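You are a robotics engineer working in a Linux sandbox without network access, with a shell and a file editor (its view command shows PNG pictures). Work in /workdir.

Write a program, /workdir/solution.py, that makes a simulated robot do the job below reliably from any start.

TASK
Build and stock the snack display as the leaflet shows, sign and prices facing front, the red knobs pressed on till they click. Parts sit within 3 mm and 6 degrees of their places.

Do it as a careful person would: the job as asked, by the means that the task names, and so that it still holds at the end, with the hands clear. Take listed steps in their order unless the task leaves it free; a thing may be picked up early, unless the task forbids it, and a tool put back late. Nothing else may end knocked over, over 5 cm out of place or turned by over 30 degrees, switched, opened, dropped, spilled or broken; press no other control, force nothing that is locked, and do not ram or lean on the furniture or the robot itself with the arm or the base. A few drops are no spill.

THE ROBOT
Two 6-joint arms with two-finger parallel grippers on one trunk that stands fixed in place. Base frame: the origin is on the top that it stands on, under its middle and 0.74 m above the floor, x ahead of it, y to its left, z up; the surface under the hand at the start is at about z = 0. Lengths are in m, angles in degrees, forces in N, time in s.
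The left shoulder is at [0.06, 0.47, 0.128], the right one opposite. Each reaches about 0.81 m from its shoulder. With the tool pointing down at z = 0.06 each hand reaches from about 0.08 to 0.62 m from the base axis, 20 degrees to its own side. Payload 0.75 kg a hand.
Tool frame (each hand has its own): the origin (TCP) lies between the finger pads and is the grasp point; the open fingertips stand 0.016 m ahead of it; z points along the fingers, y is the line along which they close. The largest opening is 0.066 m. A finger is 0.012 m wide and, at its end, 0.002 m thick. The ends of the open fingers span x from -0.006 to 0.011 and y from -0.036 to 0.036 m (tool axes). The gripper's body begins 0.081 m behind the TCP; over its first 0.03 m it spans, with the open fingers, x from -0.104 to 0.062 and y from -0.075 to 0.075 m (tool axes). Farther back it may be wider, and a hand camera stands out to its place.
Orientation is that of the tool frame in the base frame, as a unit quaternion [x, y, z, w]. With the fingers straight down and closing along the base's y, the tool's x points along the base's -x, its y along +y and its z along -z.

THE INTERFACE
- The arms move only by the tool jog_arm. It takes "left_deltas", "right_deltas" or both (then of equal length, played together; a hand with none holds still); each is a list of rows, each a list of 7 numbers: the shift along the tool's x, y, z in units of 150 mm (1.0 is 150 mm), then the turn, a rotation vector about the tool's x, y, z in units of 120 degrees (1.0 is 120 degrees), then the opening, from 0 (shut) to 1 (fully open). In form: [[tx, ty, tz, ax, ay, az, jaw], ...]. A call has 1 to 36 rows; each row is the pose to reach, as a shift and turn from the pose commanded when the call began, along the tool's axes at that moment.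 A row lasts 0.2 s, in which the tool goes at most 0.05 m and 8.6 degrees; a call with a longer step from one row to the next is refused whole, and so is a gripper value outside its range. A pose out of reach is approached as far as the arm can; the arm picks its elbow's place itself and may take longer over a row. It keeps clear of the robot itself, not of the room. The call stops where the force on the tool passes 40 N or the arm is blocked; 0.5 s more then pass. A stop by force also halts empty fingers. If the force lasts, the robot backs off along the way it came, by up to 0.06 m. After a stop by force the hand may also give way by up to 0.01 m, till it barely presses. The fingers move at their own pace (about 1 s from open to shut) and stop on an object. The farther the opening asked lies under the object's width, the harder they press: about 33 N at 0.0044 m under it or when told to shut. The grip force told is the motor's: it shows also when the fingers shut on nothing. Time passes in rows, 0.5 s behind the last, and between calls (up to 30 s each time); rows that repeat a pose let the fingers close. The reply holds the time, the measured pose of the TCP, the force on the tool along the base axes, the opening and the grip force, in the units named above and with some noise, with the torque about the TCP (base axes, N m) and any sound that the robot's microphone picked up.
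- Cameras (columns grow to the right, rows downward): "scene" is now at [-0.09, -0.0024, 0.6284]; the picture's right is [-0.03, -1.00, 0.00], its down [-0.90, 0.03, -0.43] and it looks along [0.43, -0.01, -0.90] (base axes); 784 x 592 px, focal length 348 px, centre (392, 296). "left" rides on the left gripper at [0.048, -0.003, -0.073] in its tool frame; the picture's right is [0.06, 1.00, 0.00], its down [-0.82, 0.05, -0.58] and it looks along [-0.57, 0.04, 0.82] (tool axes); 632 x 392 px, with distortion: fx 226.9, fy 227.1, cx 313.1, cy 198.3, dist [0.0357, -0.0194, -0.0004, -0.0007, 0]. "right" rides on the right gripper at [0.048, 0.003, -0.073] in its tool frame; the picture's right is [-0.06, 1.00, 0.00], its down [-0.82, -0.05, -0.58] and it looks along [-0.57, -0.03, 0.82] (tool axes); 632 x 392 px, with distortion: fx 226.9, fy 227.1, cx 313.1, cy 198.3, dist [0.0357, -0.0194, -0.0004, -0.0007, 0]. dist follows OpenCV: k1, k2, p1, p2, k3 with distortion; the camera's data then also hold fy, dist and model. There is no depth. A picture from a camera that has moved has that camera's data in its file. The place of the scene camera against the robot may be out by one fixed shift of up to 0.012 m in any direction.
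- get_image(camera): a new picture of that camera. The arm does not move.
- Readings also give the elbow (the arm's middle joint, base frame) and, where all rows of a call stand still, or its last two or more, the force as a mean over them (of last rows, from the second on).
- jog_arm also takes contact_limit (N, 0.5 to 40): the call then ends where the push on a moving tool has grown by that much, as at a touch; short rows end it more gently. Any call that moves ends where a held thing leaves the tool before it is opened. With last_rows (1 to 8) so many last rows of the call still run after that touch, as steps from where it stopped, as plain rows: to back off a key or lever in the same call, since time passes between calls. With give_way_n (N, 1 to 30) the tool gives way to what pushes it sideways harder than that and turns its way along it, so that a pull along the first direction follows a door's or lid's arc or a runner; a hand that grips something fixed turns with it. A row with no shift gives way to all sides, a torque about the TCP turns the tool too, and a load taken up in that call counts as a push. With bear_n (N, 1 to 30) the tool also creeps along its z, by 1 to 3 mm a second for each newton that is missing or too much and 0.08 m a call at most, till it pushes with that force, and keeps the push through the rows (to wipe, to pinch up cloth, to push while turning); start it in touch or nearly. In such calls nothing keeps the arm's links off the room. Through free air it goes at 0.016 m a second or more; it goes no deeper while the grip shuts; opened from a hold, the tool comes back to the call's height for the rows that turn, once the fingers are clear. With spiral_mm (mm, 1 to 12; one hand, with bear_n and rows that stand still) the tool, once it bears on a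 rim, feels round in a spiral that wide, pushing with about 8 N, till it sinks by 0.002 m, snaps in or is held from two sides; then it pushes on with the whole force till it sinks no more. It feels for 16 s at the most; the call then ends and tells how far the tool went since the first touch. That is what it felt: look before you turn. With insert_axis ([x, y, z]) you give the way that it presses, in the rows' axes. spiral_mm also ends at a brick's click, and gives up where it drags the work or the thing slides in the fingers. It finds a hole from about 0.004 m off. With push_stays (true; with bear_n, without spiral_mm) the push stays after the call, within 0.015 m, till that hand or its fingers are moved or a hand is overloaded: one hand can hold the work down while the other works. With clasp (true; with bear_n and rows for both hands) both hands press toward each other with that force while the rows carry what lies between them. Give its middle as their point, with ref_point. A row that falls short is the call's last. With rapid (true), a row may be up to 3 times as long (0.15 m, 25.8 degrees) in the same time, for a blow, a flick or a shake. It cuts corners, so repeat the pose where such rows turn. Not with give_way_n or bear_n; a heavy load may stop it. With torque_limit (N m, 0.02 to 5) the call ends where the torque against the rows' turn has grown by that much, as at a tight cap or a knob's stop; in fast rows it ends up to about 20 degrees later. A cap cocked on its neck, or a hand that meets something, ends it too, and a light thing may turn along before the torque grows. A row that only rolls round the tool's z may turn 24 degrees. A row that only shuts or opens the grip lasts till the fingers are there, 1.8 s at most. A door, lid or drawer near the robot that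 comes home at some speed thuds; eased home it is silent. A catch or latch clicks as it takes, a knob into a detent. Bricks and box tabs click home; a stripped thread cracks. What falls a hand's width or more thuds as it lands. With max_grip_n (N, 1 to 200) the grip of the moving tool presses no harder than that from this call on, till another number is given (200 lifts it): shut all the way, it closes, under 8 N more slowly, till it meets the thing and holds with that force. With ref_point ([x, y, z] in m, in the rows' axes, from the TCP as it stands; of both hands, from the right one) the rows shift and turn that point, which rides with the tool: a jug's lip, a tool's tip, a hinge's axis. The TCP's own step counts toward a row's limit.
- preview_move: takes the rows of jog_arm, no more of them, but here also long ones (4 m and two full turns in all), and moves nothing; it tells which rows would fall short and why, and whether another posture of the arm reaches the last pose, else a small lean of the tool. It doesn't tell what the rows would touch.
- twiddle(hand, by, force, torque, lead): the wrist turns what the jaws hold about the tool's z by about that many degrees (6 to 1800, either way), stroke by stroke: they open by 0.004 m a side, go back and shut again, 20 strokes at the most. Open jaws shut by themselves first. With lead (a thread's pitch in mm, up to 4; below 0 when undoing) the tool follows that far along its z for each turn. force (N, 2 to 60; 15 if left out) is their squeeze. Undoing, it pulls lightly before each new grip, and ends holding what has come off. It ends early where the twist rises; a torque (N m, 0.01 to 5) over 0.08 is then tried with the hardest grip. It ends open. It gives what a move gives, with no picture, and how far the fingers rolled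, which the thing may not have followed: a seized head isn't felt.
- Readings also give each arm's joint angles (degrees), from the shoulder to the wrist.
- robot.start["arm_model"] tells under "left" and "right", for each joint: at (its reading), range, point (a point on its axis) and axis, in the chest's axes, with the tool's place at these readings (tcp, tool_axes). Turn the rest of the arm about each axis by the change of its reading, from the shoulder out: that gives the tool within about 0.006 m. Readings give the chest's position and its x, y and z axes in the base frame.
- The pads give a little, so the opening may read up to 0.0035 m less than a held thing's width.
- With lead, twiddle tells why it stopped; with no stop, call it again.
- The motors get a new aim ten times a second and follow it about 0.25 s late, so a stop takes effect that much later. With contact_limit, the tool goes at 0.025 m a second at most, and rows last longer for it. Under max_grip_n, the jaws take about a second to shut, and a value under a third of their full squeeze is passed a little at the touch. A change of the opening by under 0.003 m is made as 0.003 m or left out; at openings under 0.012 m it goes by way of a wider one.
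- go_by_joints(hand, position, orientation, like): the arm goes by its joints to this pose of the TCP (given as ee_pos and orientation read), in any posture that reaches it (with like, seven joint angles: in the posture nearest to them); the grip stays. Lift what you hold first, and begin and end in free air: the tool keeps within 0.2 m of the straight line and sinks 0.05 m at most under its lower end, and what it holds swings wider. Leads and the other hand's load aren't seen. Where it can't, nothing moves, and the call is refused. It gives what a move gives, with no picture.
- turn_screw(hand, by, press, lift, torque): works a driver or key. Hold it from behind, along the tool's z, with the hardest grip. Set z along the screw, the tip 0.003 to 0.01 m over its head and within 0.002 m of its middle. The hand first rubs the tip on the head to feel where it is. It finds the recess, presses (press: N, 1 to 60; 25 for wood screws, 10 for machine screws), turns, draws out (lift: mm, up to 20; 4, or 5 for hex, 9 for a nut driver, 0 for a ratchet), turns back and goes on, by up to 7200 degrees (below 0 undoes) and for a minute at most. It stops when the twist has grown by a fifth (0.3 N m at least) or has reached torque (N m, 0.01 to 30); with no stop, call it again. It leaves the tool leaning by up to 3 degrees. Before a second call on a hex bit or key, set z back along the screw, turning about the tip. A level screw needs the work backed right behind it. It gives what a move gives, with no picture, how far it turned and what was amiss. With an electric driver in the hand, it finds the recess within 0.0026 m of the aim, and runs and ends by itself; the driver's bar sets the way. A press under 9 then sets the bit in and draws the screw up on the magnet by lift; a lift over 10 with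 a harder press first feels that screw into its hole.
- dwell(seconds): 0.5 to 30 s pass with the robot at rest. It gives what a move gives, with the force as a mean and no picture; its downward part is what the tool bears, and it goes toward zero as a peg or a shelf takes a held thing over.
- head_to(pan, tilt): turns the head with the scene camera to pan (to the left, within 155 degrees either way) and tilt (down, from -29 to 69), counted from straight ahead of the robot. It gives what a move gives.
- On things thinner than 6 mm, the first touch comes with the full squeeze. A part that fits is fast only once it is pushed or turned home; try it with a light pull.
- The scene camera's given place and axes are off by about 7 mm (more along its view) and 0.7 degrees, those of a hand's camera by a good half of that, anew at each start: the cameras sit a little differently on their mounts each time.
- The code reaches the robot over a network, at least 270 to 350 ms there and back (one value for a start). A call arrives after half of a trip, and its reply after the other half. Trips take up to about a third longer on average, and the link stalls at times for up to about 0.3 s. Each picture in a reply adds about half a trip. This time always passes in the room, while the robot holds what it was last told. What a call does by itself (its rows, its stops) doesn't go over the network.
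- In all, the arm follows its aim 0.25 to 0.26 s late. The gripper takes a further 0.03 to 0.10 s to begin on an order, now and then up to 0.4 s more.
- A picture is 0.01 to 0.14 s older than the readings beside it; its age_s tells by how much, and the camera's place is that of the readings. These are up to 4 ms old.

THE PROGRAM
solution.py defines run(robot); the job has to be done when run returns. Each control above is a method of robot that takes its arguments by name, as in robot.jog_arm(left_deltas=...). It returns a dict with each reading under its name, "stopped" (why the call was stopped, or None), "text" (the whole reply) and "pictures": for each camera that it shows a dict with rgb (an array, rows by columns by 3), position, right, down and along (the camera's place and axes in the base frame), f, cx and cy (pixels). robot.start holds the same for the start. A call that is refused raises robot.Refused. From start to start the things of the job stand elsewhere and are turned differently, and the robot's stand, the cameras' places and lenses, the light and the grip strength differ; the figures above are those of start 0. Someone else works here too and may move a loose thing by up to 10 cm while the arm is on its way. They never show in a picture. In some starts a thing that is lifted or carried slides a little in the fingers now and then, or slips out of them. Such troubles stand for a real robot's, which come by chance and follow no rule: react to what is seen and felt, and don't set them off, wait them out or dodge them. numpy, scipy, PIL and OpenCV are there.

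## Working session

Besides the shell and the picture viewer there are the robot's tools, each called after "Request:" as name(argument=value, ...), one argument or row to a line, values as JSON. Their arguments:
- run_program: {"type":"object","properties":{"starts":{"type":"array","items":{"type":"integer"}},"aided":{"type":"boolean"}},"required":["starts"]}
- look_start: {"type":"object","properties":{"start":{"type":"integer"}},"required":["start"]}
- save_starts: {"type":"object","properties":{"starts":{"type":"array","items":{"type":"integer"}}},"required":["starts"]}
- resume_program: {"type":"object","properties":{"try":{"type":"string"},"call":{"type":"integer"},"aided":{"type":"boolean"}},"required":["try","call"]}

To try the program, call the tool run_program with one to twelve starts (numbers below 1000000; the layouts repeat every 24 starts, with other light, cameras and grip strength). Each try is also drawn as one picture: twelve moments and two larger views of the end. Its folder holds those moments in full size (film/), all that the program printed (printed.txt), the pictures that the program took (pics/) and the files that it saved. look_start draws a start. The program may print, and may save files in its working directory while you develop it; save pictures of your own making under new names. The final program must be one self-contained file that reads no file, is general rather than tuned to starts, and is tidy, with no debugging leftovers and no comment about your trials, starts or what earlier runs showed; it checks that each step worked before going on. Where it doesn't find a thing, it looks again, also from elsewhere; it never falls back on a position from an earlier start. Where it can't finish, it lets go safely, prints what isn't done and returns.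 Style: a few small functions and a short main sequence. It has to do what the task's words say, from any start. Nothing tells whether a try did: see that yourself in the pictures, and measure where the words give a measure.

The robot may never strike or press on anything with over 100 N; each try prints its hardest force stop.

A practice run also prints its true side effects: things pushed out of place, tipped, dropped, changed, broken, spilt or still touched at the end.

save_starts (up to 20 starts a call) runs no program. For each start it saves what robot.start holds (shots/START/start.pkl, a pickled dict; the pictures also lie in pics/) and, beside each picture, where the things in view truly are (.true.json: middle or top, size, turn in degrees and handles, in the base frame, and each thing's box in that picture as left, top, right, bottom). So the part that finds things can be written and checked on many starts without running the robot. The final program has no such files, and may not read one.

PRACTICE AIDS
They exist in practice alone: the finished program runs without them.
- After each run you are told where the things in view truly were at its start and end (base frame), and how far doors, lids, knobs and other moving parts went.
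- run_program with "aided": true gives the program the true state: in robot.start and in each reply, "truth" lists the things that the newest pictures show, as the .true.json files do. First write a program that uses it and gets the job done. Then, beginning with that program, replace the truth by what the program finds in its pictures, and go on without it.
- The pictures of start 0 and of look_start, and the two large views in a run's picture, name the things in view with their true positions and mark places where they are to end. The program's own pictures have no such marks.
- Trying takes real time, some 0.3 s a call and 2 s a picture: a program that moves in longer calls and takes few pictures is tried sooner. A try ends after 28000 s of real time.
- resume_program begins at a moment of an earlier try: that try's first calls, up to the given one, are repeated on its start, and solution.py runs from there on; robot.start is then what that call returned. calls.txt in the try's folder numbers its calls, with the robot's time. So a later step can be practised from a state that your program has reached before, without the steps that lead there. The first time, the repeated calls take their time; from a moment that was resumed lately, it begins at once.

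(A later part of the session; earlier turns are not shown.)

```bash
cd /workdir; cat src/f_plan.py
```

```text
# ---------------------------------------------------------------- planning: grips, places to regrip, and ways between them

LIFT, PICK_PLAY, PUT_PLAY, REGRIP = 35 * MM, 7 * MM, 2.5 * MM, 2.5
ALIKE = {kind: spin(Z, np.arange(0, 360, 360 if kind in PRINTS else 180 if shape.turns else 15) * DEG) for kind, shape in SHAPES.items()}


class Grip:
    """A pose of the tool on a part, with the fingers' opening there, and how far back they are clear of the part."""

    def __init__(self, kind, pose, width, cost):
        self.pose, self.width, self.cost = pose, width, cost
        points = carry(inv(pose), SHAPES[kind].points)
        between = abs(points[:, X] - 2 * MM) < 10 * MM - 0.3 * points[:, Z].clip(-0.06, 0)
        self.back = np.clip(26 * MM - points[between, Z].min(), 25 * MM, 60 * MM)
        self.sound = np.all(Room([(inv(pose), b) for b in SHAPES[kind].blocks]).gaps(PALM_BALLS[:, :3]) > PALM_BALLS[:, 3] + 4 * MM)


def hold(width, spots, ahead, headings, leans, cost=0.0, best=0):
    """Grips that pinch the spots (x, z) with the fingers' point ahead of the TCP; with a lean above 0 the camera is on top."""
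    return [(shift(x * MM, 0, z * MM) @ spin(Z, heading * DEG) @ spin(Y, np.pi + lean * DEG) @ shift(-2 * MM, 0, -ahead * MM),
             width * MM, cost + ((lean - best) / 50) ** 2) for x, z in spots for heading in headings for lean in leans]


def both(x, z):
    return [(-x, z), (x, z)]


LEANS, SLIGHT = range(-60, 61, 10), range(-30, 31, 10)
HOLDS = {
    'mast': hold(18, [(0, 75), (0, 100), (0, 130)], 0, [0], range(40, 91, 10), best=60)
            + hold(18, [(0, 130)], 0, [0], range(-70, -39, 10), 2, best=-50) + hold(12, [(0, 195)], 0, [0], LEANS, 8),
    'header': hold(6, [(0, 40)], 0, [0, 180], LEANS) + hold(6, both(35, 40), 0, [0, 180], LEANS, 0.3) + hold(6, both(65, 40), 0, [0, 180], LEANS, 1),
    'knob': hold(27, [(0, 18.5)], 3, [0], LEANS),
    'riser': hold(28, [(0, 30)], 3, [0], LEANS),
    'shelf': hold(40, [(0, 16)], 5, [0], LEANS) + hold(40, both(33, 16), 5, [0], LEANS, 0.3) + hold(40, both(66, 16), 5, [0], LEANS, 3)
             + hold(13, both(33, 20), 8, [90], SLIGHT, 1) + hold(27.5, both(106.25, 20), 8, [90], SLIGHT, 4),
    'bag': hold(52, [(0, 45)], 5, [90], LEANS) + hold(52, [(0, 68)], 8, [90], LEANS, 0.3) + hold(26, [(0, 33)], 5, [0], LEANS, 0.5)
           + hold(3.3, [(0, 76.5)], 11, [0], range(-50, 51, 10), 2),
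    'tag': hold(36, [(0, 25)], 8, [90, 270], LEANS) + hold(36, [(0, 27)], 11, [90, 270], range(-15, 16, 5), 1) + hold(14, [(0, 25)], 8, [0, 180], LEANS, 0.3),
}


def opening_for(width, play):
    return min(width + 2 * play, OPENING)


class Room:
    """The blocks that a moving arm has to keep clear of."""

    def __init__(self, placed):
        blocks = np.array([b for _, b in placed])
        self.frames = inv(np.array([T for T, _ in placed]) @ shift(*blocks[:, :3].T)).astype(np.float32)
        self.halves, self.radii = blocks[:, None, 3:6].astype(np.float32), blocks[:, 6:].astype(np.float32)

    @classmethod
    def of(cls, world, but=()):
        placed = [(np.eye(4), b) for b in BODY_BLOCKS] + [(part.pose(), b) for part in world.known(but) for b in part.shape.blocks]
        return cls(placed + [leaflet_block(world)] if world.leaflet_foot else placed)

    def distances(self, points, chosen):
        beyond = abs(carry(self.frames[chosen], points.astype(np.float32))) - self.halves[chosen]
        x, y, z = beyond[..., X] + self.radii[chosen], beyond[..., Y] + self.radii[chosen], beyond[..., Z]
        flat = np.hypot(x.clip(0), y.clip(0)) + np.minimum(np.maximum(x, y), 0) - self.radii[chosen]
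        return np.hypot(flat.clip(0), z.clip(0)) + np.minimum(np.maximum(flat, z), 0)

    def gaps(self, points):
        """How far each point is from the nearest block, as long as that is under 0.08 m."""
        flat = points.reshape(-1, 3)
        middle = flat.mean(0)
        near = self.distances(middle[None], slice(None))[:, 0] < norm(flat - middle).max() + 0.08
        return self.distances(flat, near).min(0, initial=1).reshape(points.shape[:-1])


def arm_gaps(room, side, q, width, floor=0.0):
    """The least gap of the palm and links, and that of the fingers."""
    middles, radii = arm_balls(side, q, width)
    gaps = [np.minimum(room.gaps(middles[..., k, :]), middles[..., k, Z] - floor) - radii[k] for k in (PALM, FINGERS, LINKS)]
    return np.minimum(gaps[0].min(-1), gaps[2].min(-1)), gaps[1].min(-1)


def strain(q):
    """Grows towards the ends of the joints' ranges, and has no end beyond them."""
    near = np.exp(-np.minimum(q - JOINT_LOW, JOINT_HIGH - q).clip(0) / (np.array([3, 5, 10, 10, 8, 10]) * DEG)).sum(-1)
    return np.where(within_limits(q), near, np.inf)


GRIPS = {kind: [grip for grip in (Grip(kind, *entry) for entry in entries) if grip.sound] for kind, entries in HOLDS.items()}


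class Use:
    """How a hand takes or leaves a part at a place: with which grip, from which side of the part, and at what cost."""

    def __init__(self, side, grip, turn=None, cost=np.inf):
        self.side, self.grip, self.turn, self.cost = side, grip, turn, cost


def readings(world, side, T):
    tool = world.tools[side]
    return inverse(side, T) - tool.offsets(tool.q)


def rate(world, room, part, place, side, grip, rise=LIFT, play=PICK_PLAY):
    """The best way to use a grip at a place: free and easy on the joints, also on the ways back and up."""
    T = place @ ALIKE[part.kind] @ grip.pose
    stations = np.stack([T, T @ shift(z=-grip.back / 2), T @ shift(z=-grip.back), shift(z=rise / 2) @ T, shift(z=rise) @ T], 1)
    q = readings(world, side, stations)
    costs = strain(q).max(1) + np.where(np.ptp(q, axis=1).max(1) < 60 * DEG, 0, np.inf)
    chosen = np.argsort(costs)[:np.isfinite(costs).sum()][:12]
    if not len(chosen):
        return Use(side, grip)
    palm, tips = (gaps.min(1) for gaps in arm_gaps(room, side, inverse(side, stations[chosen]), opening_for(grip.width, play)))
    costs = np.where((palm > 3 * MM) & (tips > 0), costs[chosen] + 3 * np.exp(-abs(palm) / (10 * MM)) + 3 * np.exp(-abs(tips) / (2 * MM)), np.inf)
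    return Use(side, grip, ALIKE[part.kind][chosen[costs.argmin()]], costs.min())


# The half sizes of what enters (mm), how far the part is tipped about y and x as it does, and how far it keeps off the wall (mm; below 0 over a pin).
ROUND = [(1, 0), (0.7, 0.7), (0, 1)]
TIPS = {'mast': (12, 12, 12 * np.array(ROUND), 1.5), 'header': (6, 6, [(0, 17)], -1.4), 'knob': (6, 6, 12 * np.array(ROUND), -1.2),
        'riser': (3, 3, 10 * np.array(ROUND), -0.5), 'shelf': (3, 3, [(0, 9)], -0.5), 'bag': (26, 13, [(5, 11)], 1.8), 'tag': (18, 7, [(7, 15)], 1.5)}
HEIGHTS = np.array([9, 4.5, 2, -1, -3.5, -6, -9])


def entry(kind, x, y):
    """A way into a seat, as poses over its mouth: the lowest point dips in beside the wall, leans on it, and the part rights itself."""
    half_x, half_y, _, margin = TIPS[kind]
    boxy = kind in ('bag', 'tag')
    tip = np.interp(HEIGHTS, [-9, 4.5, 9], [0, 1.5, 1.7]) * DEG
    aside = margin * np.interp(HEIGHTS, [-9, -4, 0, 4.5, 9], [0, 0.8, -1, -2.5, -2.5])[:, None] * (np.sign if boxy else unit)(np.array([x, y]))
    drop = tip * norm(np.array([half_x * x, half_y * y])) * (1.4 if boxy else 1)
    return shift(*aside.T * MM, (HEIGHTS + drop) * MM) @ motion(np.outer(tip, [0, 0, 0, -y, x, 0]))


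def best_entry(world, side, part, width, place):
    """The entry that is easy on the joints, turns none of them back, and keeps clear; place gives the hand's poses for it."""
    room, rated = Room.of(world, [part]), []
    top = part.shape.outline[part.shape.outline[:, Z] > 20 * MM]
    for (x, y), s, t, scale in itertools.product(TIPS[part.kind][2], (-1, 1), (-1, 1), (1, 0.6, 0.2)):
        way = entry(part.kind, s * x * scale, t * y * scale)
        poses = place(way)
        q = readings(world, side, poses)
        if within_limits(q).all():
            palm, tips = arm_gaps(room, side, inverse(side, poses), width)
            near = min(tips.min(), room.gaps(carry(poses[:3] @ part.local, top)).min() if part.kind != 'header' else 1)
            steps = np.diff(q[:5], axis=0)
            wavering = Arm.SLACK / DEG @ np.exp(-(steps * np.sign(steps.sum(0))).min(0).clip(0) / (0.2 * DEG))
            rated.append((strain(q).max() + 3 * np.exp(-palm.min() / (10 * MM)) + 3 * np.exp(-near / (2 * MM)) + wavering - 3 * scale, way))
    if not rated:
        raise Trouble(f'the {side} arm cannot tip the {part} into its place')
    return min(rated, key=lambda option: option[0])[1]


class Move:
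    """One hand takes the part, and leaves it at its seat or at a spot on the table."""

    def __init__(self, cost, take, leave, spot=None):
        self.cost, self.side, self.grip, self.pick_turn, self.put_turn, self.spot = cost, take.side, take.grip, take.turn, leave.turn, spot


def cheapest(options):
    return min(options, key=lambda option: option.cost)


def plan_move(world, part, goal, rise):
    """The next move that gets a part to its goal, by way of a free spot on the table if no one grip suits both ends."""
    room, choices = Room.of(world, [part]), list(itertools.product(SIDES, GRIPS[part.kind]))
    takes = [rate(world, room, part, part.pose(), *choice) for choice in choices]
    leaves = [rate(world, room, part, goal, *choice, rise, PUT_PLAY) for choice in choices]
    for take, leave in zip(takes, leaves):
        take.cost, leave.cost = take.cost + 0.3 * take.grip.cost, 2 * leave.cost + 0.7 * leave.grip.cost
    if np.isinf(cheapest(leaves).cost):
        raise Trouble(f'no hand can bring the {part} to its place')
    if np.isinf(cheapest(takes).cost):
        raise Trouble(f'no hand can take the {part}')
    best = cheapest(Move(take.cost + leave.cost, take, leave) for take, leave in zip(takes, leaves))
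    for _ in range(4):
        if best.cost > cheapest(takes).cost + cheapest(leaves).cost + REGRIP + 1.5:
            best = cheapest([best] + regrips(world, room, part, takes, leaves))
        if best.cost < FAR_FETCHED:
            break
    if np.isinf(best.cost):
        raise Trouble(f'there is no room to grip the {part} anew')
    return best


FAR_FETCHED = 50


def regrips(world, room, part, takes, leaves):
    """Moves to free spots, each with the cost of going on from there; a spot that leads no further is a last resort."""
    spots, ends = free_spots(world, room, part), []
    for uses in (takes, leaves):
        uses = [use for use in uses if np.isfinite(use.cost)]
        places = spots[:, None] @ ALIKE[part.kind][::1 + len(ALIKE[part.kind]) // 8]
        ends.append((uses, np.array([use.cost + strain(readings(world, use.side, places @ use.grip.pose)).min(1) for use in uses])))
    detour = FAR_FETCHED + 20 * norm(spots[:, :3, 3] - world.plinth.middle())
    hopes = ends[0][1].min(0) + np.minimum(ends[1][1].min(0), detour) + RANDOM.exponential(0.5, len(spots))
    moves = []
    for k in np.argsort(hopes)[:min(14, np.isfinite(hopes).sum())]:
        best = []
        for uses, costs in ends:
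            rated = [(uses[i], rate(world, room, part, spots[k], uses[i].side, uses[i].grip)) for i in np.argsort(costs[:, k] + RANDOM.random(len(uses)))[:7]]
            best.append(min(((far.cost + here.cost, far, here) for far, here in rated), key=lambda entry: entry[0]))
        moves.append(Move(best[0][0] + REGRIP + min(best[1][0], detour[k]), *best[0][1:], spots[k]))
    return moves


def free_spots(world, room, part, count=400):
    """Upright poses of the part on the table with free room around it, drawn mostly from where both arms reach."""
    grid = free_table(world, 0.01)
    grid = grid[(grid[:, X] > 0.05) & (grid[:, X] < 0.6) & (abs(grid[:, Y]) < 0.44)]
    grid = grid[np.argsort(abs(grid[:, Y]) - RANDOM.gumbel(0, 0.1, len(grid)))[:4 * count]]
    spots = shift(*grid.T) @ spin(Z, RANDOM.uniform(0, 2 * np.pi, len(grid)))
    foot = part.shape.outline[part.shape.outline[:, Z] < 8 * MM][::2]
    return spots[room.gaps(carry(spots, foot)).min(1) > 15 * MM][:count]


def viewpoints(world, side, target, count, toward=None):
    """Easy, free poses of the hand, well apart, from which its camera sees a point ahead of the fingers."""
    turns = spin(Z, RANDOM.uniform(0, 2 * np.pi, 600)) @ spin(Y, np.pi + RANDOM.uniform(-50, 40, 600) * DEG)
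    T = shift(*target) @ turns @ shift(x=-0.005, z=-RANDOM.uniform(0.12, 0.25, 600))
    q = inverse(side, T)
    T, q = T[strain(q) < 0.7], q[strain(q) < 0.7]
    clear = np.minimum(*arm_gaps(Room.of(world), side, q, OPENING, 0.075)) > 45 * MM if len(q) else []
    T, q, chosen = T[clear], q[clear], []
    costs = strain(q) + 0.2 * norm(q - world.tools[side].q) + 3 * norm(T[:, :3, 3] - target) + 2 * (1 + T[:, Z, Z])
    for _ in range(min(count, len(q))):
        chosen.append(costs.argmin())
        costs = costs + 3 * np.exp(-norm(q - q[chosen[-1]]) / (45 * DEG))
    return T[chosen]


class Route:
    """Finds a way through the joints' space that keeps the arm and its load clear of everything."""

    MARGIN = 25 * MM

    def __init__(self, world, side, width, load=None, floor=0.075):
        self.side, self.width, self.floor, self.room = side, width, floor, Room.of(world, [load])
        self.cargo = carry(load.local, load.shape.outline) if load else None

    def gaps(self, q):
        gaps = np.minimum(*arm_gaps(self.room, self.side, q, self.width, self.floor))
        if self.cargo is not None:
            points = carry(forward(self.side, q), self.cargo)
            gaps = np.minimum(gaps, np.minimum(self.room.gaps(points), points[..., Z] - self.floor + 0.03).min(-1))
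        return gaps

    def free(self, a, b):
        q = np.linspace(a, b, 2 + int(abs((b - a) * [1, 1, 0.9, 0.5, 0.5, 0.3]).sum() / (2.2 * DEG)))
        for some in (q[len(q) // 2:][:1], *np.array_split(q, 1 + len(q) // 12)):
            tips = forward(self.side, some)[:, :3, 3]
            needed = np.min([gap + 0.25 * norm(tips - end) - 0.002 for end, gap in self.ends], 0).clip(None, self.MARGIN)
            if np.any(self.gaps(some) < needed):
                return False
        return True

    def way_out(self, q, direction):
        """The straight way from a posture, along a direction, till the hand is well clear."""
        path = inverse(self.side, shift(*np.outer(np.arange(0, 0.14, 0.01), direction).T) @ forward(self.side, q))
        path = path[:np.argmin(np.r_[True, within_limits(path[1:]) & (abs(np.diff(path, axis=0)).max(1) < 12 * DEG), False])]
        gaps = self.gaps(path).clip(None, 0.8 * self.MARGIN)
        gaps = gaps[:np.argmax(np.r_[gaps < min(gaps[0], 4 * MM) - 2 * MM, True])]
        return list(path[:1 + np.argmax(gaps > gaps.max() - 2 * MM)])

    def detour(self, start, goal):
        """A random posture near the way from start to goal, mostly higher and drawn in."""
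        while True:
            share = RANDOM.choice([0, 1, RANDOM.random()])
            q = start + share * (goal - start)
            if RANDOM.random() < 0.5:
                q = inverse(self.side, shift(*RANDOM.normal([0, 0.02 * SIDES[self.side], 0.07], 0.05)) @ forward(self.side, q))
            else:
                q = q + RANDOM.normal([0, -14, 0, 0, 0, 0], [10, 12, 15, 15, 15, 15]) * DEG
            if within_limits(q):
                return q

    def between(self, start, goal):
        """Grows a tree from each end till they meet, and returns the waypoints after start."""
        self.ends = [(forward(self.side, q)[:3, 3], self.gaps(q[None])[0]) for q in (start, goal)]
        if self.free(start, goal):
            return [goal]
        trees, found = ([[start]], [[goal]]), []
        for attempt in range(400):
            q = self.detour(start, goal)
            joined = []
            for tree in trees:
                nearest = sorted(tree, key=lambda branch: length(branch + [q]) + norm(branch[-1] - q))[:3]
                joined.append(next((branch for branch in nearest if self.free(branch[-1], q)), None))
                tree += [joined[-1] + [q]] if joined[-1] else []
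            if all(joined):
                found.append(joined[0] + [q] + joined[1][::-1])
            if len(found) > 2 or (found and attempt > 40):
                return min(found, key=length)[1:]
        raise Trouble(f'the {self.side} arm finds no free way')


def length(path):
    return norm(np.diff(path, axis=0)).sum()
```

```bash
cd /workdir; cat src/g_arm.py src/h_job.py
```

```text
# ---------------------------------------------------------------- moving an arm

class Arm:
    """Drives one arm by its joint readings. Each joint trails its aim by some slack, so the aims lead by as much."""

    SLACK = np.array([0.15, 0.9, 0.5, 0.3, 0.33, 0.15]) * DEG

    def __init__(self, robot, world, side):
        self.robot, self.world, self.side, self.tool = robot, world, side, world.tools[side]
        self.aim, self.jaw, self.load, self.reply = self.tool.q.copy(), 1.0, None, robot.start

    def jog(self, aims, **options):
        """Plays the aims as rows; returns why the arm stopped short, if it did."""
        while len(aims):
            steps = step_of(inv(forward(self.side, self.aim)) @ forward(self.side, aims[:36]))
            count = np.argmax(np.r_[norm(steps[:, 3:]) > 160 * DEG, True])
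            rows = np.c_[steps[:, :3] / 0.15, steps[:, 3:] / (120 * DEG), np.full(len(steps), self.jaw)][:count]
            self.reply = reply = self.robot.jog_arm(**{f'{self.side}_deltas': rows.tolist()}, **options)
            self.tool.move_to(joints_in(reply, self.side))
            self.world.widths[self.side] = reply[f'{self.side}_width']
            reason = reply['stopped'] or next((key for key in reply if 'out of reach' in key), None)
            if reason:
                self.aim = self.tool.q.copy()
                return reason
            self.aim, aims = aims[count - 1], aims[count:]
        return None

    def rows_through(self, aims, pace):
        """Spreads the way through the aims over rows that are short enough."""
        rows = []
        for a, b in zip([self.aim] + aims, aims):
            shares = np.linspace(0, 1, 40)
            T = forward(self.side, a + np.outer(shares, b - a))
            steps = step_of(inv(T[:-1]) @ T[1:])
            walked = np.r_[0, np.cumsum(np.maximum(norm(steps[:, :3]) / 0.046, norm(steps[:, 3:]) / (8 * DEG)) + 1e-9)] / pace
            rows += list(a + np.outer(np.interp(np.linspace(0, walked[-1], 2 + int(walked[-1]))[1:], walked, shares), b - a))
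        return np.array(rows)

    def follow(self, path, pace=1.0, ease=True, free=True, **options):
        """Takes the joints through the readings in path, and leaves them at ease or ready to go on the same way."""
        path = np.vstack([self.tool.q, *path])
        if not np.isfinite(path).all():
            raise Trouble(f'the {self.side} arm cannot reach that far')
        ways = (np.diff(path, axis=0) / (0.08 * DEG)).clip(-1, 1)
        aims = list(path + np.vstack([ways[:1], ways]) * self.SLACK)
        reason = self.jog(self.rows_through(aims + [aims[-1], path[-1]] * ease, pace), **options)
        if free and not reason:
            self.aim = self.aim + 0.85 * abs(ways[-1]) * (self.tool.q - path[-1])
        return reason

    def must_follow(self, path, pace=1.0, ease=True):
        reason = self.follow(path, pace, ease)
        if reason:
            raise Trouble(f'the {self.side} arm was {reason}')

    def line(self, T, step=12 * MM, start=None):
        """The readings along the straight line to a true pose of the tool."""
        here = self.tool.pose() if start is None else start
        way = step_of(inv(here) @ T)
        count = 1 + int(max(norm(way[:3]) / step, norm(way[3:]) / (4 * DEG)))
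        return [self.tool.reading_for(here @ motion(way * k / count)) for k in range(1, count + 1)]

    def approach(self, T, way, within, ease=True):
        """Comes in to a pose along a way, and does so anew while it misses sideways; every move scatters a little."""
        for tries in range(4):
            start = shift(*-way * (1 if tries == 0 else 8 * MM / norm(way))) @ T
            self.must_follow(self.line(start) + self.line(T, start=start), ease=ease)
            miss = self.miss = self.tool.pose()[:3, 3] - T[:3, 3]
            if norm(np.cross(miss, unit(way))) < within * (1 + 0.2 * tries) and abs(miss @ unit(way)) < 2 * MM:
                return

    def step(self, T, free):
        """One short move that leaves the joints ready to go on the same way."""
        return self.follow([self.tool.reading_for(T)], 0.5, ease=False, free=free)

    def press(self, force, spiral=0.0, rows=2):
        """Bears straight down, feeling round for a hole if a spiral is given."""
        options = dict(spiral_mm=spiral / MM) if spiral else {}
        axis = -forward(self.side, self.aim)[:3, :3].T @ forward(self.side, self.tool.q)[:3, :3] @ self.tool.pose()[Z, :3]
        start, aim = self.tool.q, self.aim
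        self.jog(np.array([aim] * rows), bear_n=force, insert_axis=axis.tolist(), **options)
        self.aim = aim + self.tool.q - start

    def travel(self, T, floor=0.075):
        """Backs out of where it is, and goes round everything till it stands clear on the way in to a pose."""
        route, goal = Route(self.world, self.side, self.world.widths[self.side], self.load, floor), self.tool.reading_for(T)
        if not np.isfinite(goal).all():
            raise Trouble(f'the {self.side} arm cannot reach that far')
        offsets = [self.tool.offsets(q) for q in (self.tool.q, goal)]
        out, back = (route.way_out(q + offset, np.eye(3)[Z] if self.load else -forward(self.side, q + offset)[:3, Z])
                     for q, offset in zip((self.tool.q, goal), offsets))
        self.must_follow([q - self.tool.offsets(q) for q in out[1:] + route.between(out[-1], back[-1])])

    def park(self, floor=0.075):
        T = shift(0.25, 0.45 * SIDES[self.side], 0.28) @ spin(Y, np.pi)
        if abs(inverse(self.side, T) - self.tool.q).max() > 10 * DEG:
            self.travel(T, floor)

    def rise(self):
        """Lifts the hand over the tallest part, before anything is known of the table."""
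        q = self.tool.q.copy()
        while forward(self.side, q)[Z, 3] < 0.28:
            q[1] -= DEG
        self.must_follow([q])

    def grip(self, width, **options):
        """Moves the fingers alone, and returns their opening."""
        self.jaw = width / OPENING
        self.jog(np.array([self.aim] * 2), **options)
        return self.world.widths[self.side]

    def hold(self, part, grip):
        """Lets a part ride on the hand; the pads have centred and squared it."""
        part.attach(self.tool)
        part.loosen(np.diag(np.square([0.5 * MM, 4 * MM, 0.5 * MM, 3 * DEG, 1 * DEG, 4 * DEG])), self.tool.pose())
        A = adjoint(grip)
        part.pin(self.tool, inv(grip), A @ np.diag(np.square([9 * MM, 0.5 * MM, 9 * MM, 0.7 * DEG, 9 * DEG, 0.7 * DEG])) @ A.T)
        self.load = part

    def release(self, width, play):
        self.load = None
        self.grip(opening_for(width, play))

    def back_off(self, distance):
        self.must_follow(self.line(self.tool.pose() @ shift(z=-distance)))


def joints_in(reply, side):
    return inverse(side, pose(Rotation.from_quat(reply[f'{side}_orientation']), reply[f'{side}_ee_pos']))


# ---------------------------------------------------------------- the job

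class Seat:
    """Where a part goes in. Its mouth lies amid one or two points (mm) of the parts that bear it; it sinks by depth from there."""

    def __init__(self, name, kind, bearers, depth, colour=None):
        self.name, self.kind, self.bearers, self.depth, self.colour = name, kind, bearers, depth * MM, colour
        self.part = None

    def mouth(self, world):
        points = np.array([carry(seat.part.pose(), np.array([point]) * MM)[0] for seat, point in self.bearers])
        T = world.plinth.pose()
        along = T[:3, :3].T @ (points[-1] - points[0])
        T[:3, 3] = points.mean(0)
        return T @ spin(Z, np.arctan2(along[Y], along[X] + 1e-9))

    def home(self, world):
        return self.mouth(world) @ shift(z=-self.depth)


def leaflet_steps(world):
    """The seats, in the order of the leaflet."""
    plinth, hands = Seat('plinth', 'plinth', [], 0), {'left': -1, 'right': 1}
    plinth.part = world.plinth
    masts = [Seat(f'{name} mast', 'mast', [(plinth, (s * MAST_X, MAST_Y, PLATE))], SOCKET) for name, s in hands.items()]
    header = Seat('header', 'header', [(mast, (0, 0, 208)) for mast in masts], 65.5)
    knobs = [Seat(f'{name} knob', 'knob', [(mast, (0, 0, 208))], 10) for name, mast in zip(hands, masts)]
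    risers = [Seat(f'{name} riser', 'riser', [(plinth, (s * PEG_X, REAR_ROW, 36))], 14) for name, s in hands.items()]
    shelves = {'lower': Seat('lower shelf', 'shelf', [(plinth, (s * PEG_X, FRONT_ROW, 36)) for s in (-1, 1)], 14),
               'upper': Seat('upper shelf', 'shelf', [(riser, (0, 0, 54)) for riser in risers], 14)}
    bags = [Seat(f'{row} {colour} bag', 'bag', [(shelves[row], (COLUMNS[colour] + s * 26, 0, 24)) for s in (-1, 1)], 16, colour)
            for row in ('upper', 'lower') for colour in ('green', 'pink', 'blue')]
    tags = [Seat(f'{colour} tag', 'tag', [(plinth, (x, TAG_ROW, PLATE))], 12, colour) for colour, x in COLUMNS.items()]
    return masts + [header] + knobs + risers + list(shelves.values()) + bags + tags


DOWN = -np.eye(3)[Z]
SLIP = np.diag(np.square([4 * MM, 0.5 * MM, 4 * MM, 1.5 * DEG, 6 * DEG, 1.5 * DEG]))


class Job:
    def __init__(self, robot):
        self.robot, start = robot, robot.start
        self.world = World({side: joints_in(start, side) for side in SIDES}, start['pictures'])
        self.arms = {side: Arm(robot, self.world, side) for side in SIDES}
        self.seats = leaflet_steps(self.world)
        for side in SIDES:
            self.world.align_camera(self.world.picture(side, start['pictures'][side]))

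    def snap(self, camera):
        return self.world.picture(camera, self.robot.get_image(camera=camera)['pictures'][camera])

    def look(self, arm, *subjects):
        """Takes a picture from a hand, and makes sure that the subjects are where they are thought to be."""
        for part in subjects:
            if part is arm.load:
                part.loosen(SLIP / 64, arm.tool.pose())
            else:
                part.loosen(doubt(0.3, 0.15, 0.15, 0.2) if part.parent else doubt(0.3, 0, 0, 0.2), shift(*part.middle()))
        picture = self.snap(arm.side)
        verdicts = self.world.track(picture, subjects)
        if verdicts.get(arm.load) is False:
            arm.load.loosen(SLIP, arm.tool.pose())
            verdicts[arm.load] = self.world.confirm(picture, arm.load)
        for part in subjects:
            if verdicts.get(part) is False and not part.seated:
                raise Trouble(f'the {part} is not where it was')
        return verdicts

    def survey(self, floor=0.075):
        """Clears the view, and finds every part that is not in place."""
        for arm in self.arms.values():
            arm.park(floor)
        world = self.world
        picture = self.snap('scene')
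        verdicts = world.track(picture, world.known())
        for part in world.parts:
            if not part.seated and not verdicts.get(part):
                detect(world, picture, part)
            if not world.leaflet_foot and (foot := find_leaflet(world, picture)) is not None:
                world.leaflet_foot = picture, foot

    def begin(self):
        for arm in self.arms.values():
            arm.rise()
        self.robot.head_to(pan=0, tilt=58)
        self.survey(0.22)
        if not self.world.plinth.known:
            raise Trouble('the plinth is not to be seen')
        for side in SIDES:
            self.study(self.use(side), self.world.plinth, 3)

    def use(self, side):
        """Gets the other arm out of the way of this one."""
        self.arms['left' if side == 'right' else 'right'].park()
        return self.arms[side]

    def study(self, arm, part, count):
        """Looks at a part from a few sides, which also tells how the arm's readings are off."""
        for T in viewpoints(self.world, arm.side, part.middle(), count):
            arm.travel(T)
            self.look(arm, part)

    def choose(self, seat):
        """The part for a seat, and its next move."""
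        world, moves, trouble = self.world, [], Trouble(f'no {seat.kind} is to be seen')
        for part in world.known():
            if part.kind == seat.kind and seat.colour in (None, part.colour) and not part.seated:
                try:
                    moves.append((part, plan_move(world, part, seat.home(world), seat.depth + 8 * MM)))
                except Trouble as error:
                    trouble = error
        if not moves:
            raise trouble
        return min(moves, key=lambda entry: entry[1].cost)

    def pick(self, arm, part, move):
        def grasp():
            return part.pose() @ move.pick_turn @ move.grip.pose

        facing = part.pose()[:3, Y]
        arm.grip(opening_for(move.grip.width, PICK_PLAY))
        arm.travel(grasp() @ shift(z=-move.grip.back))
        self.look(arm, part)
        if norm(arm.tool.pose()[:3, 3] - (grasp() @ shift(z=-move.grip.back))[:3, 3]) > 25 * MM and facing @ part.pose()[:3, Y] > 0:
            arm.must_follow(arm.line(grasp() @ shift(z=-move.grip.back)))
            self.look(arm, part)
        if facing @ part.pose()[:3, Y] < 0:
            return False
        arm.approach(grasp(), grasp()[:3, Z] * move.grip.back, 1.8 * MM)
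        width = arm.grip(0)
        if not move.grip.width - 4.5 * MM < width < move.grip.width + 3 * MM or width < 0.5 * MM:
            raise Trouble(f'the fingers shut on {width / MM:.0f} mm, which is not the {part}')
        part.turn(move.pick_turn)
        arm.hold(part, move.grip.pose)
        arm.must_follow(arm.line(shift(z=LIFT) @ arm.tool.pose()))
        self.look(arm, part)
        return True

    def set_down(self, arm, part, move):
        """Leaves the part at a spot on the table."""
        def over(height):
            return shift(z=height) @ move.spot @ move.put_turn @ inv(part.local)

        arm.travel(over(LIFT))
        self.look(arm, part)
        arm.approach(over(3 * MM), DOWN * 15 * MM, 4 * MM, ease=False)
        arm.press(3, rows=4)
        T = part.pose()
        arm.release(move.grip.width, PICK_PLAY)
        part.turn(inv(move.put_turn))
        part.attach(None)
        part.loosen(doubt(1.5, 1.5, 3, 2))
        T = part.pose()
        part.pin(None, shift(*T[:2, 3]) @ spin(Z, np.arctan2(T[Y, X], T[X, X])), doubt(50, 0.2, 0.15, 50))
        arm.back_off(move.grip.back)
        self.look(arm, part)

    def insert(self, arm, part, seat, move):
        """Rolls the part into its seat; where it stands on the rim, lifts it and tries again."""
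        world, subjects = self.world, [part] + list({bearer.part for bearer, _ in seat.bearers} | {self.world.plinth})

        def place(T):
            return seat.mouth(world) @ T @ move.put_turn @ inv(part.local)

        def miss(T):
            return step_of(inv(seat.mouth(world) @ T @ move.put_turn) @ part.pose())

        def height():
            return (inv(seat.mouth(world)) @ part.pose())[Z, 3]

        way = best_entry(world, arm.side, part, move.grip.width, place)
        arm.travel(place(way[0]))
        self.look(arm, *subjects)
        for attempt in range(8):
            arm.must_follow(arm.line(place(way[0])))
            for k, station in enumerate(way[1:]):
                stop = arm.step(place(station), free=k < 2)
                self.probed(arm, part, seat, k, 'aim', six(station))
                if k == 0:
                    self.look(arm, *subjects)
                elif stop or (k > 1 and height() > station[Z, 3] + 3 * MM):
                    break
            else:
                self.look(arm, *subjects)
                self.probed(arm, part, seat, 'seen')
                if height() < way[-1, Z, 3] + 3 * MM and norm(miss(way[-1])[3:5]) < (2 if part.kind == 'header' else 5) * DEG:
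                    if seat.depth > 20 * MM:
                        arm.follow(arm.line(place(shift(z=3 * MM - seat.depth))), ease=False, free=False, contact_limit=25)
                        self.probed(arm, part, seat, 'down')
                    arm.press(25 if part.kind == 'knob' else 4, rows=10 if part.kind == 'knob' else 4)
                    self.probed(arm, part, seat, 'pressed')
                    if height() < -0.7 * seat.depth:
                        return
            arm.follow(arm.line(shift(z=6 * MM - height()) @ arm.tool.pose(), 5 * MM))
        raise Trouble(f'the {part} does not go in')

    def probed(self, arm, part, seat, *_):
        pass

    def leave(self, arm, part, seat, move):
        """Lets go of a part in its seat, and checks that it sits there."""
        world = self.world
        part.turn(inv(move.put_turn))
        part.attach(world.plinth)
        part.loosen(doubt(1, 2, 1, 1))
        arm.release(move.grip.width, PUT_PLAY)
        arm.back_off(move.grip.back)
        self.look(arm, part, world.plinth)
        off = step_of(inv(seat.home(world)) @ part.pose())
        if norm(off[:3]) > 2.5 * MM or norm(off[3:5 + bool(part.shape.turns)]) > 4 * DEG:
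            raise Trouble(f'the {part} sits {norm(off[:3]) / MM:.1f} mm and {norm(off[3:]) / DEG:.1f} degrees off')
        part.pin(world.plinth, inv(world.plinth.pose()) @ seat.home(world), doubt(0.4, 0.4, 0.3, 0.5))
        part.seated, seat.part = True, part

    def install(self, seat):
        for _ in range(6):
            part, move = self.choose(seat)
            arm = self.use(move.side)
            if not self.pick(arm, part, move):
                continue
            if move.spot is not None:
                self.set_down(arm, part, move)
                continue
            self.insert(arm, part, seat, move)
            return self.leave(arm, part, seat, move)
        raise Trouble(f'the {seat.kind} does not get nearer to its place')

    def build(self):
        for seat in self.seats:
            if not seat.part:
                self.install(seat)
        self.survey()


def run(robot):
    job = Job(robot)
    job.begin()
    job.build()
```

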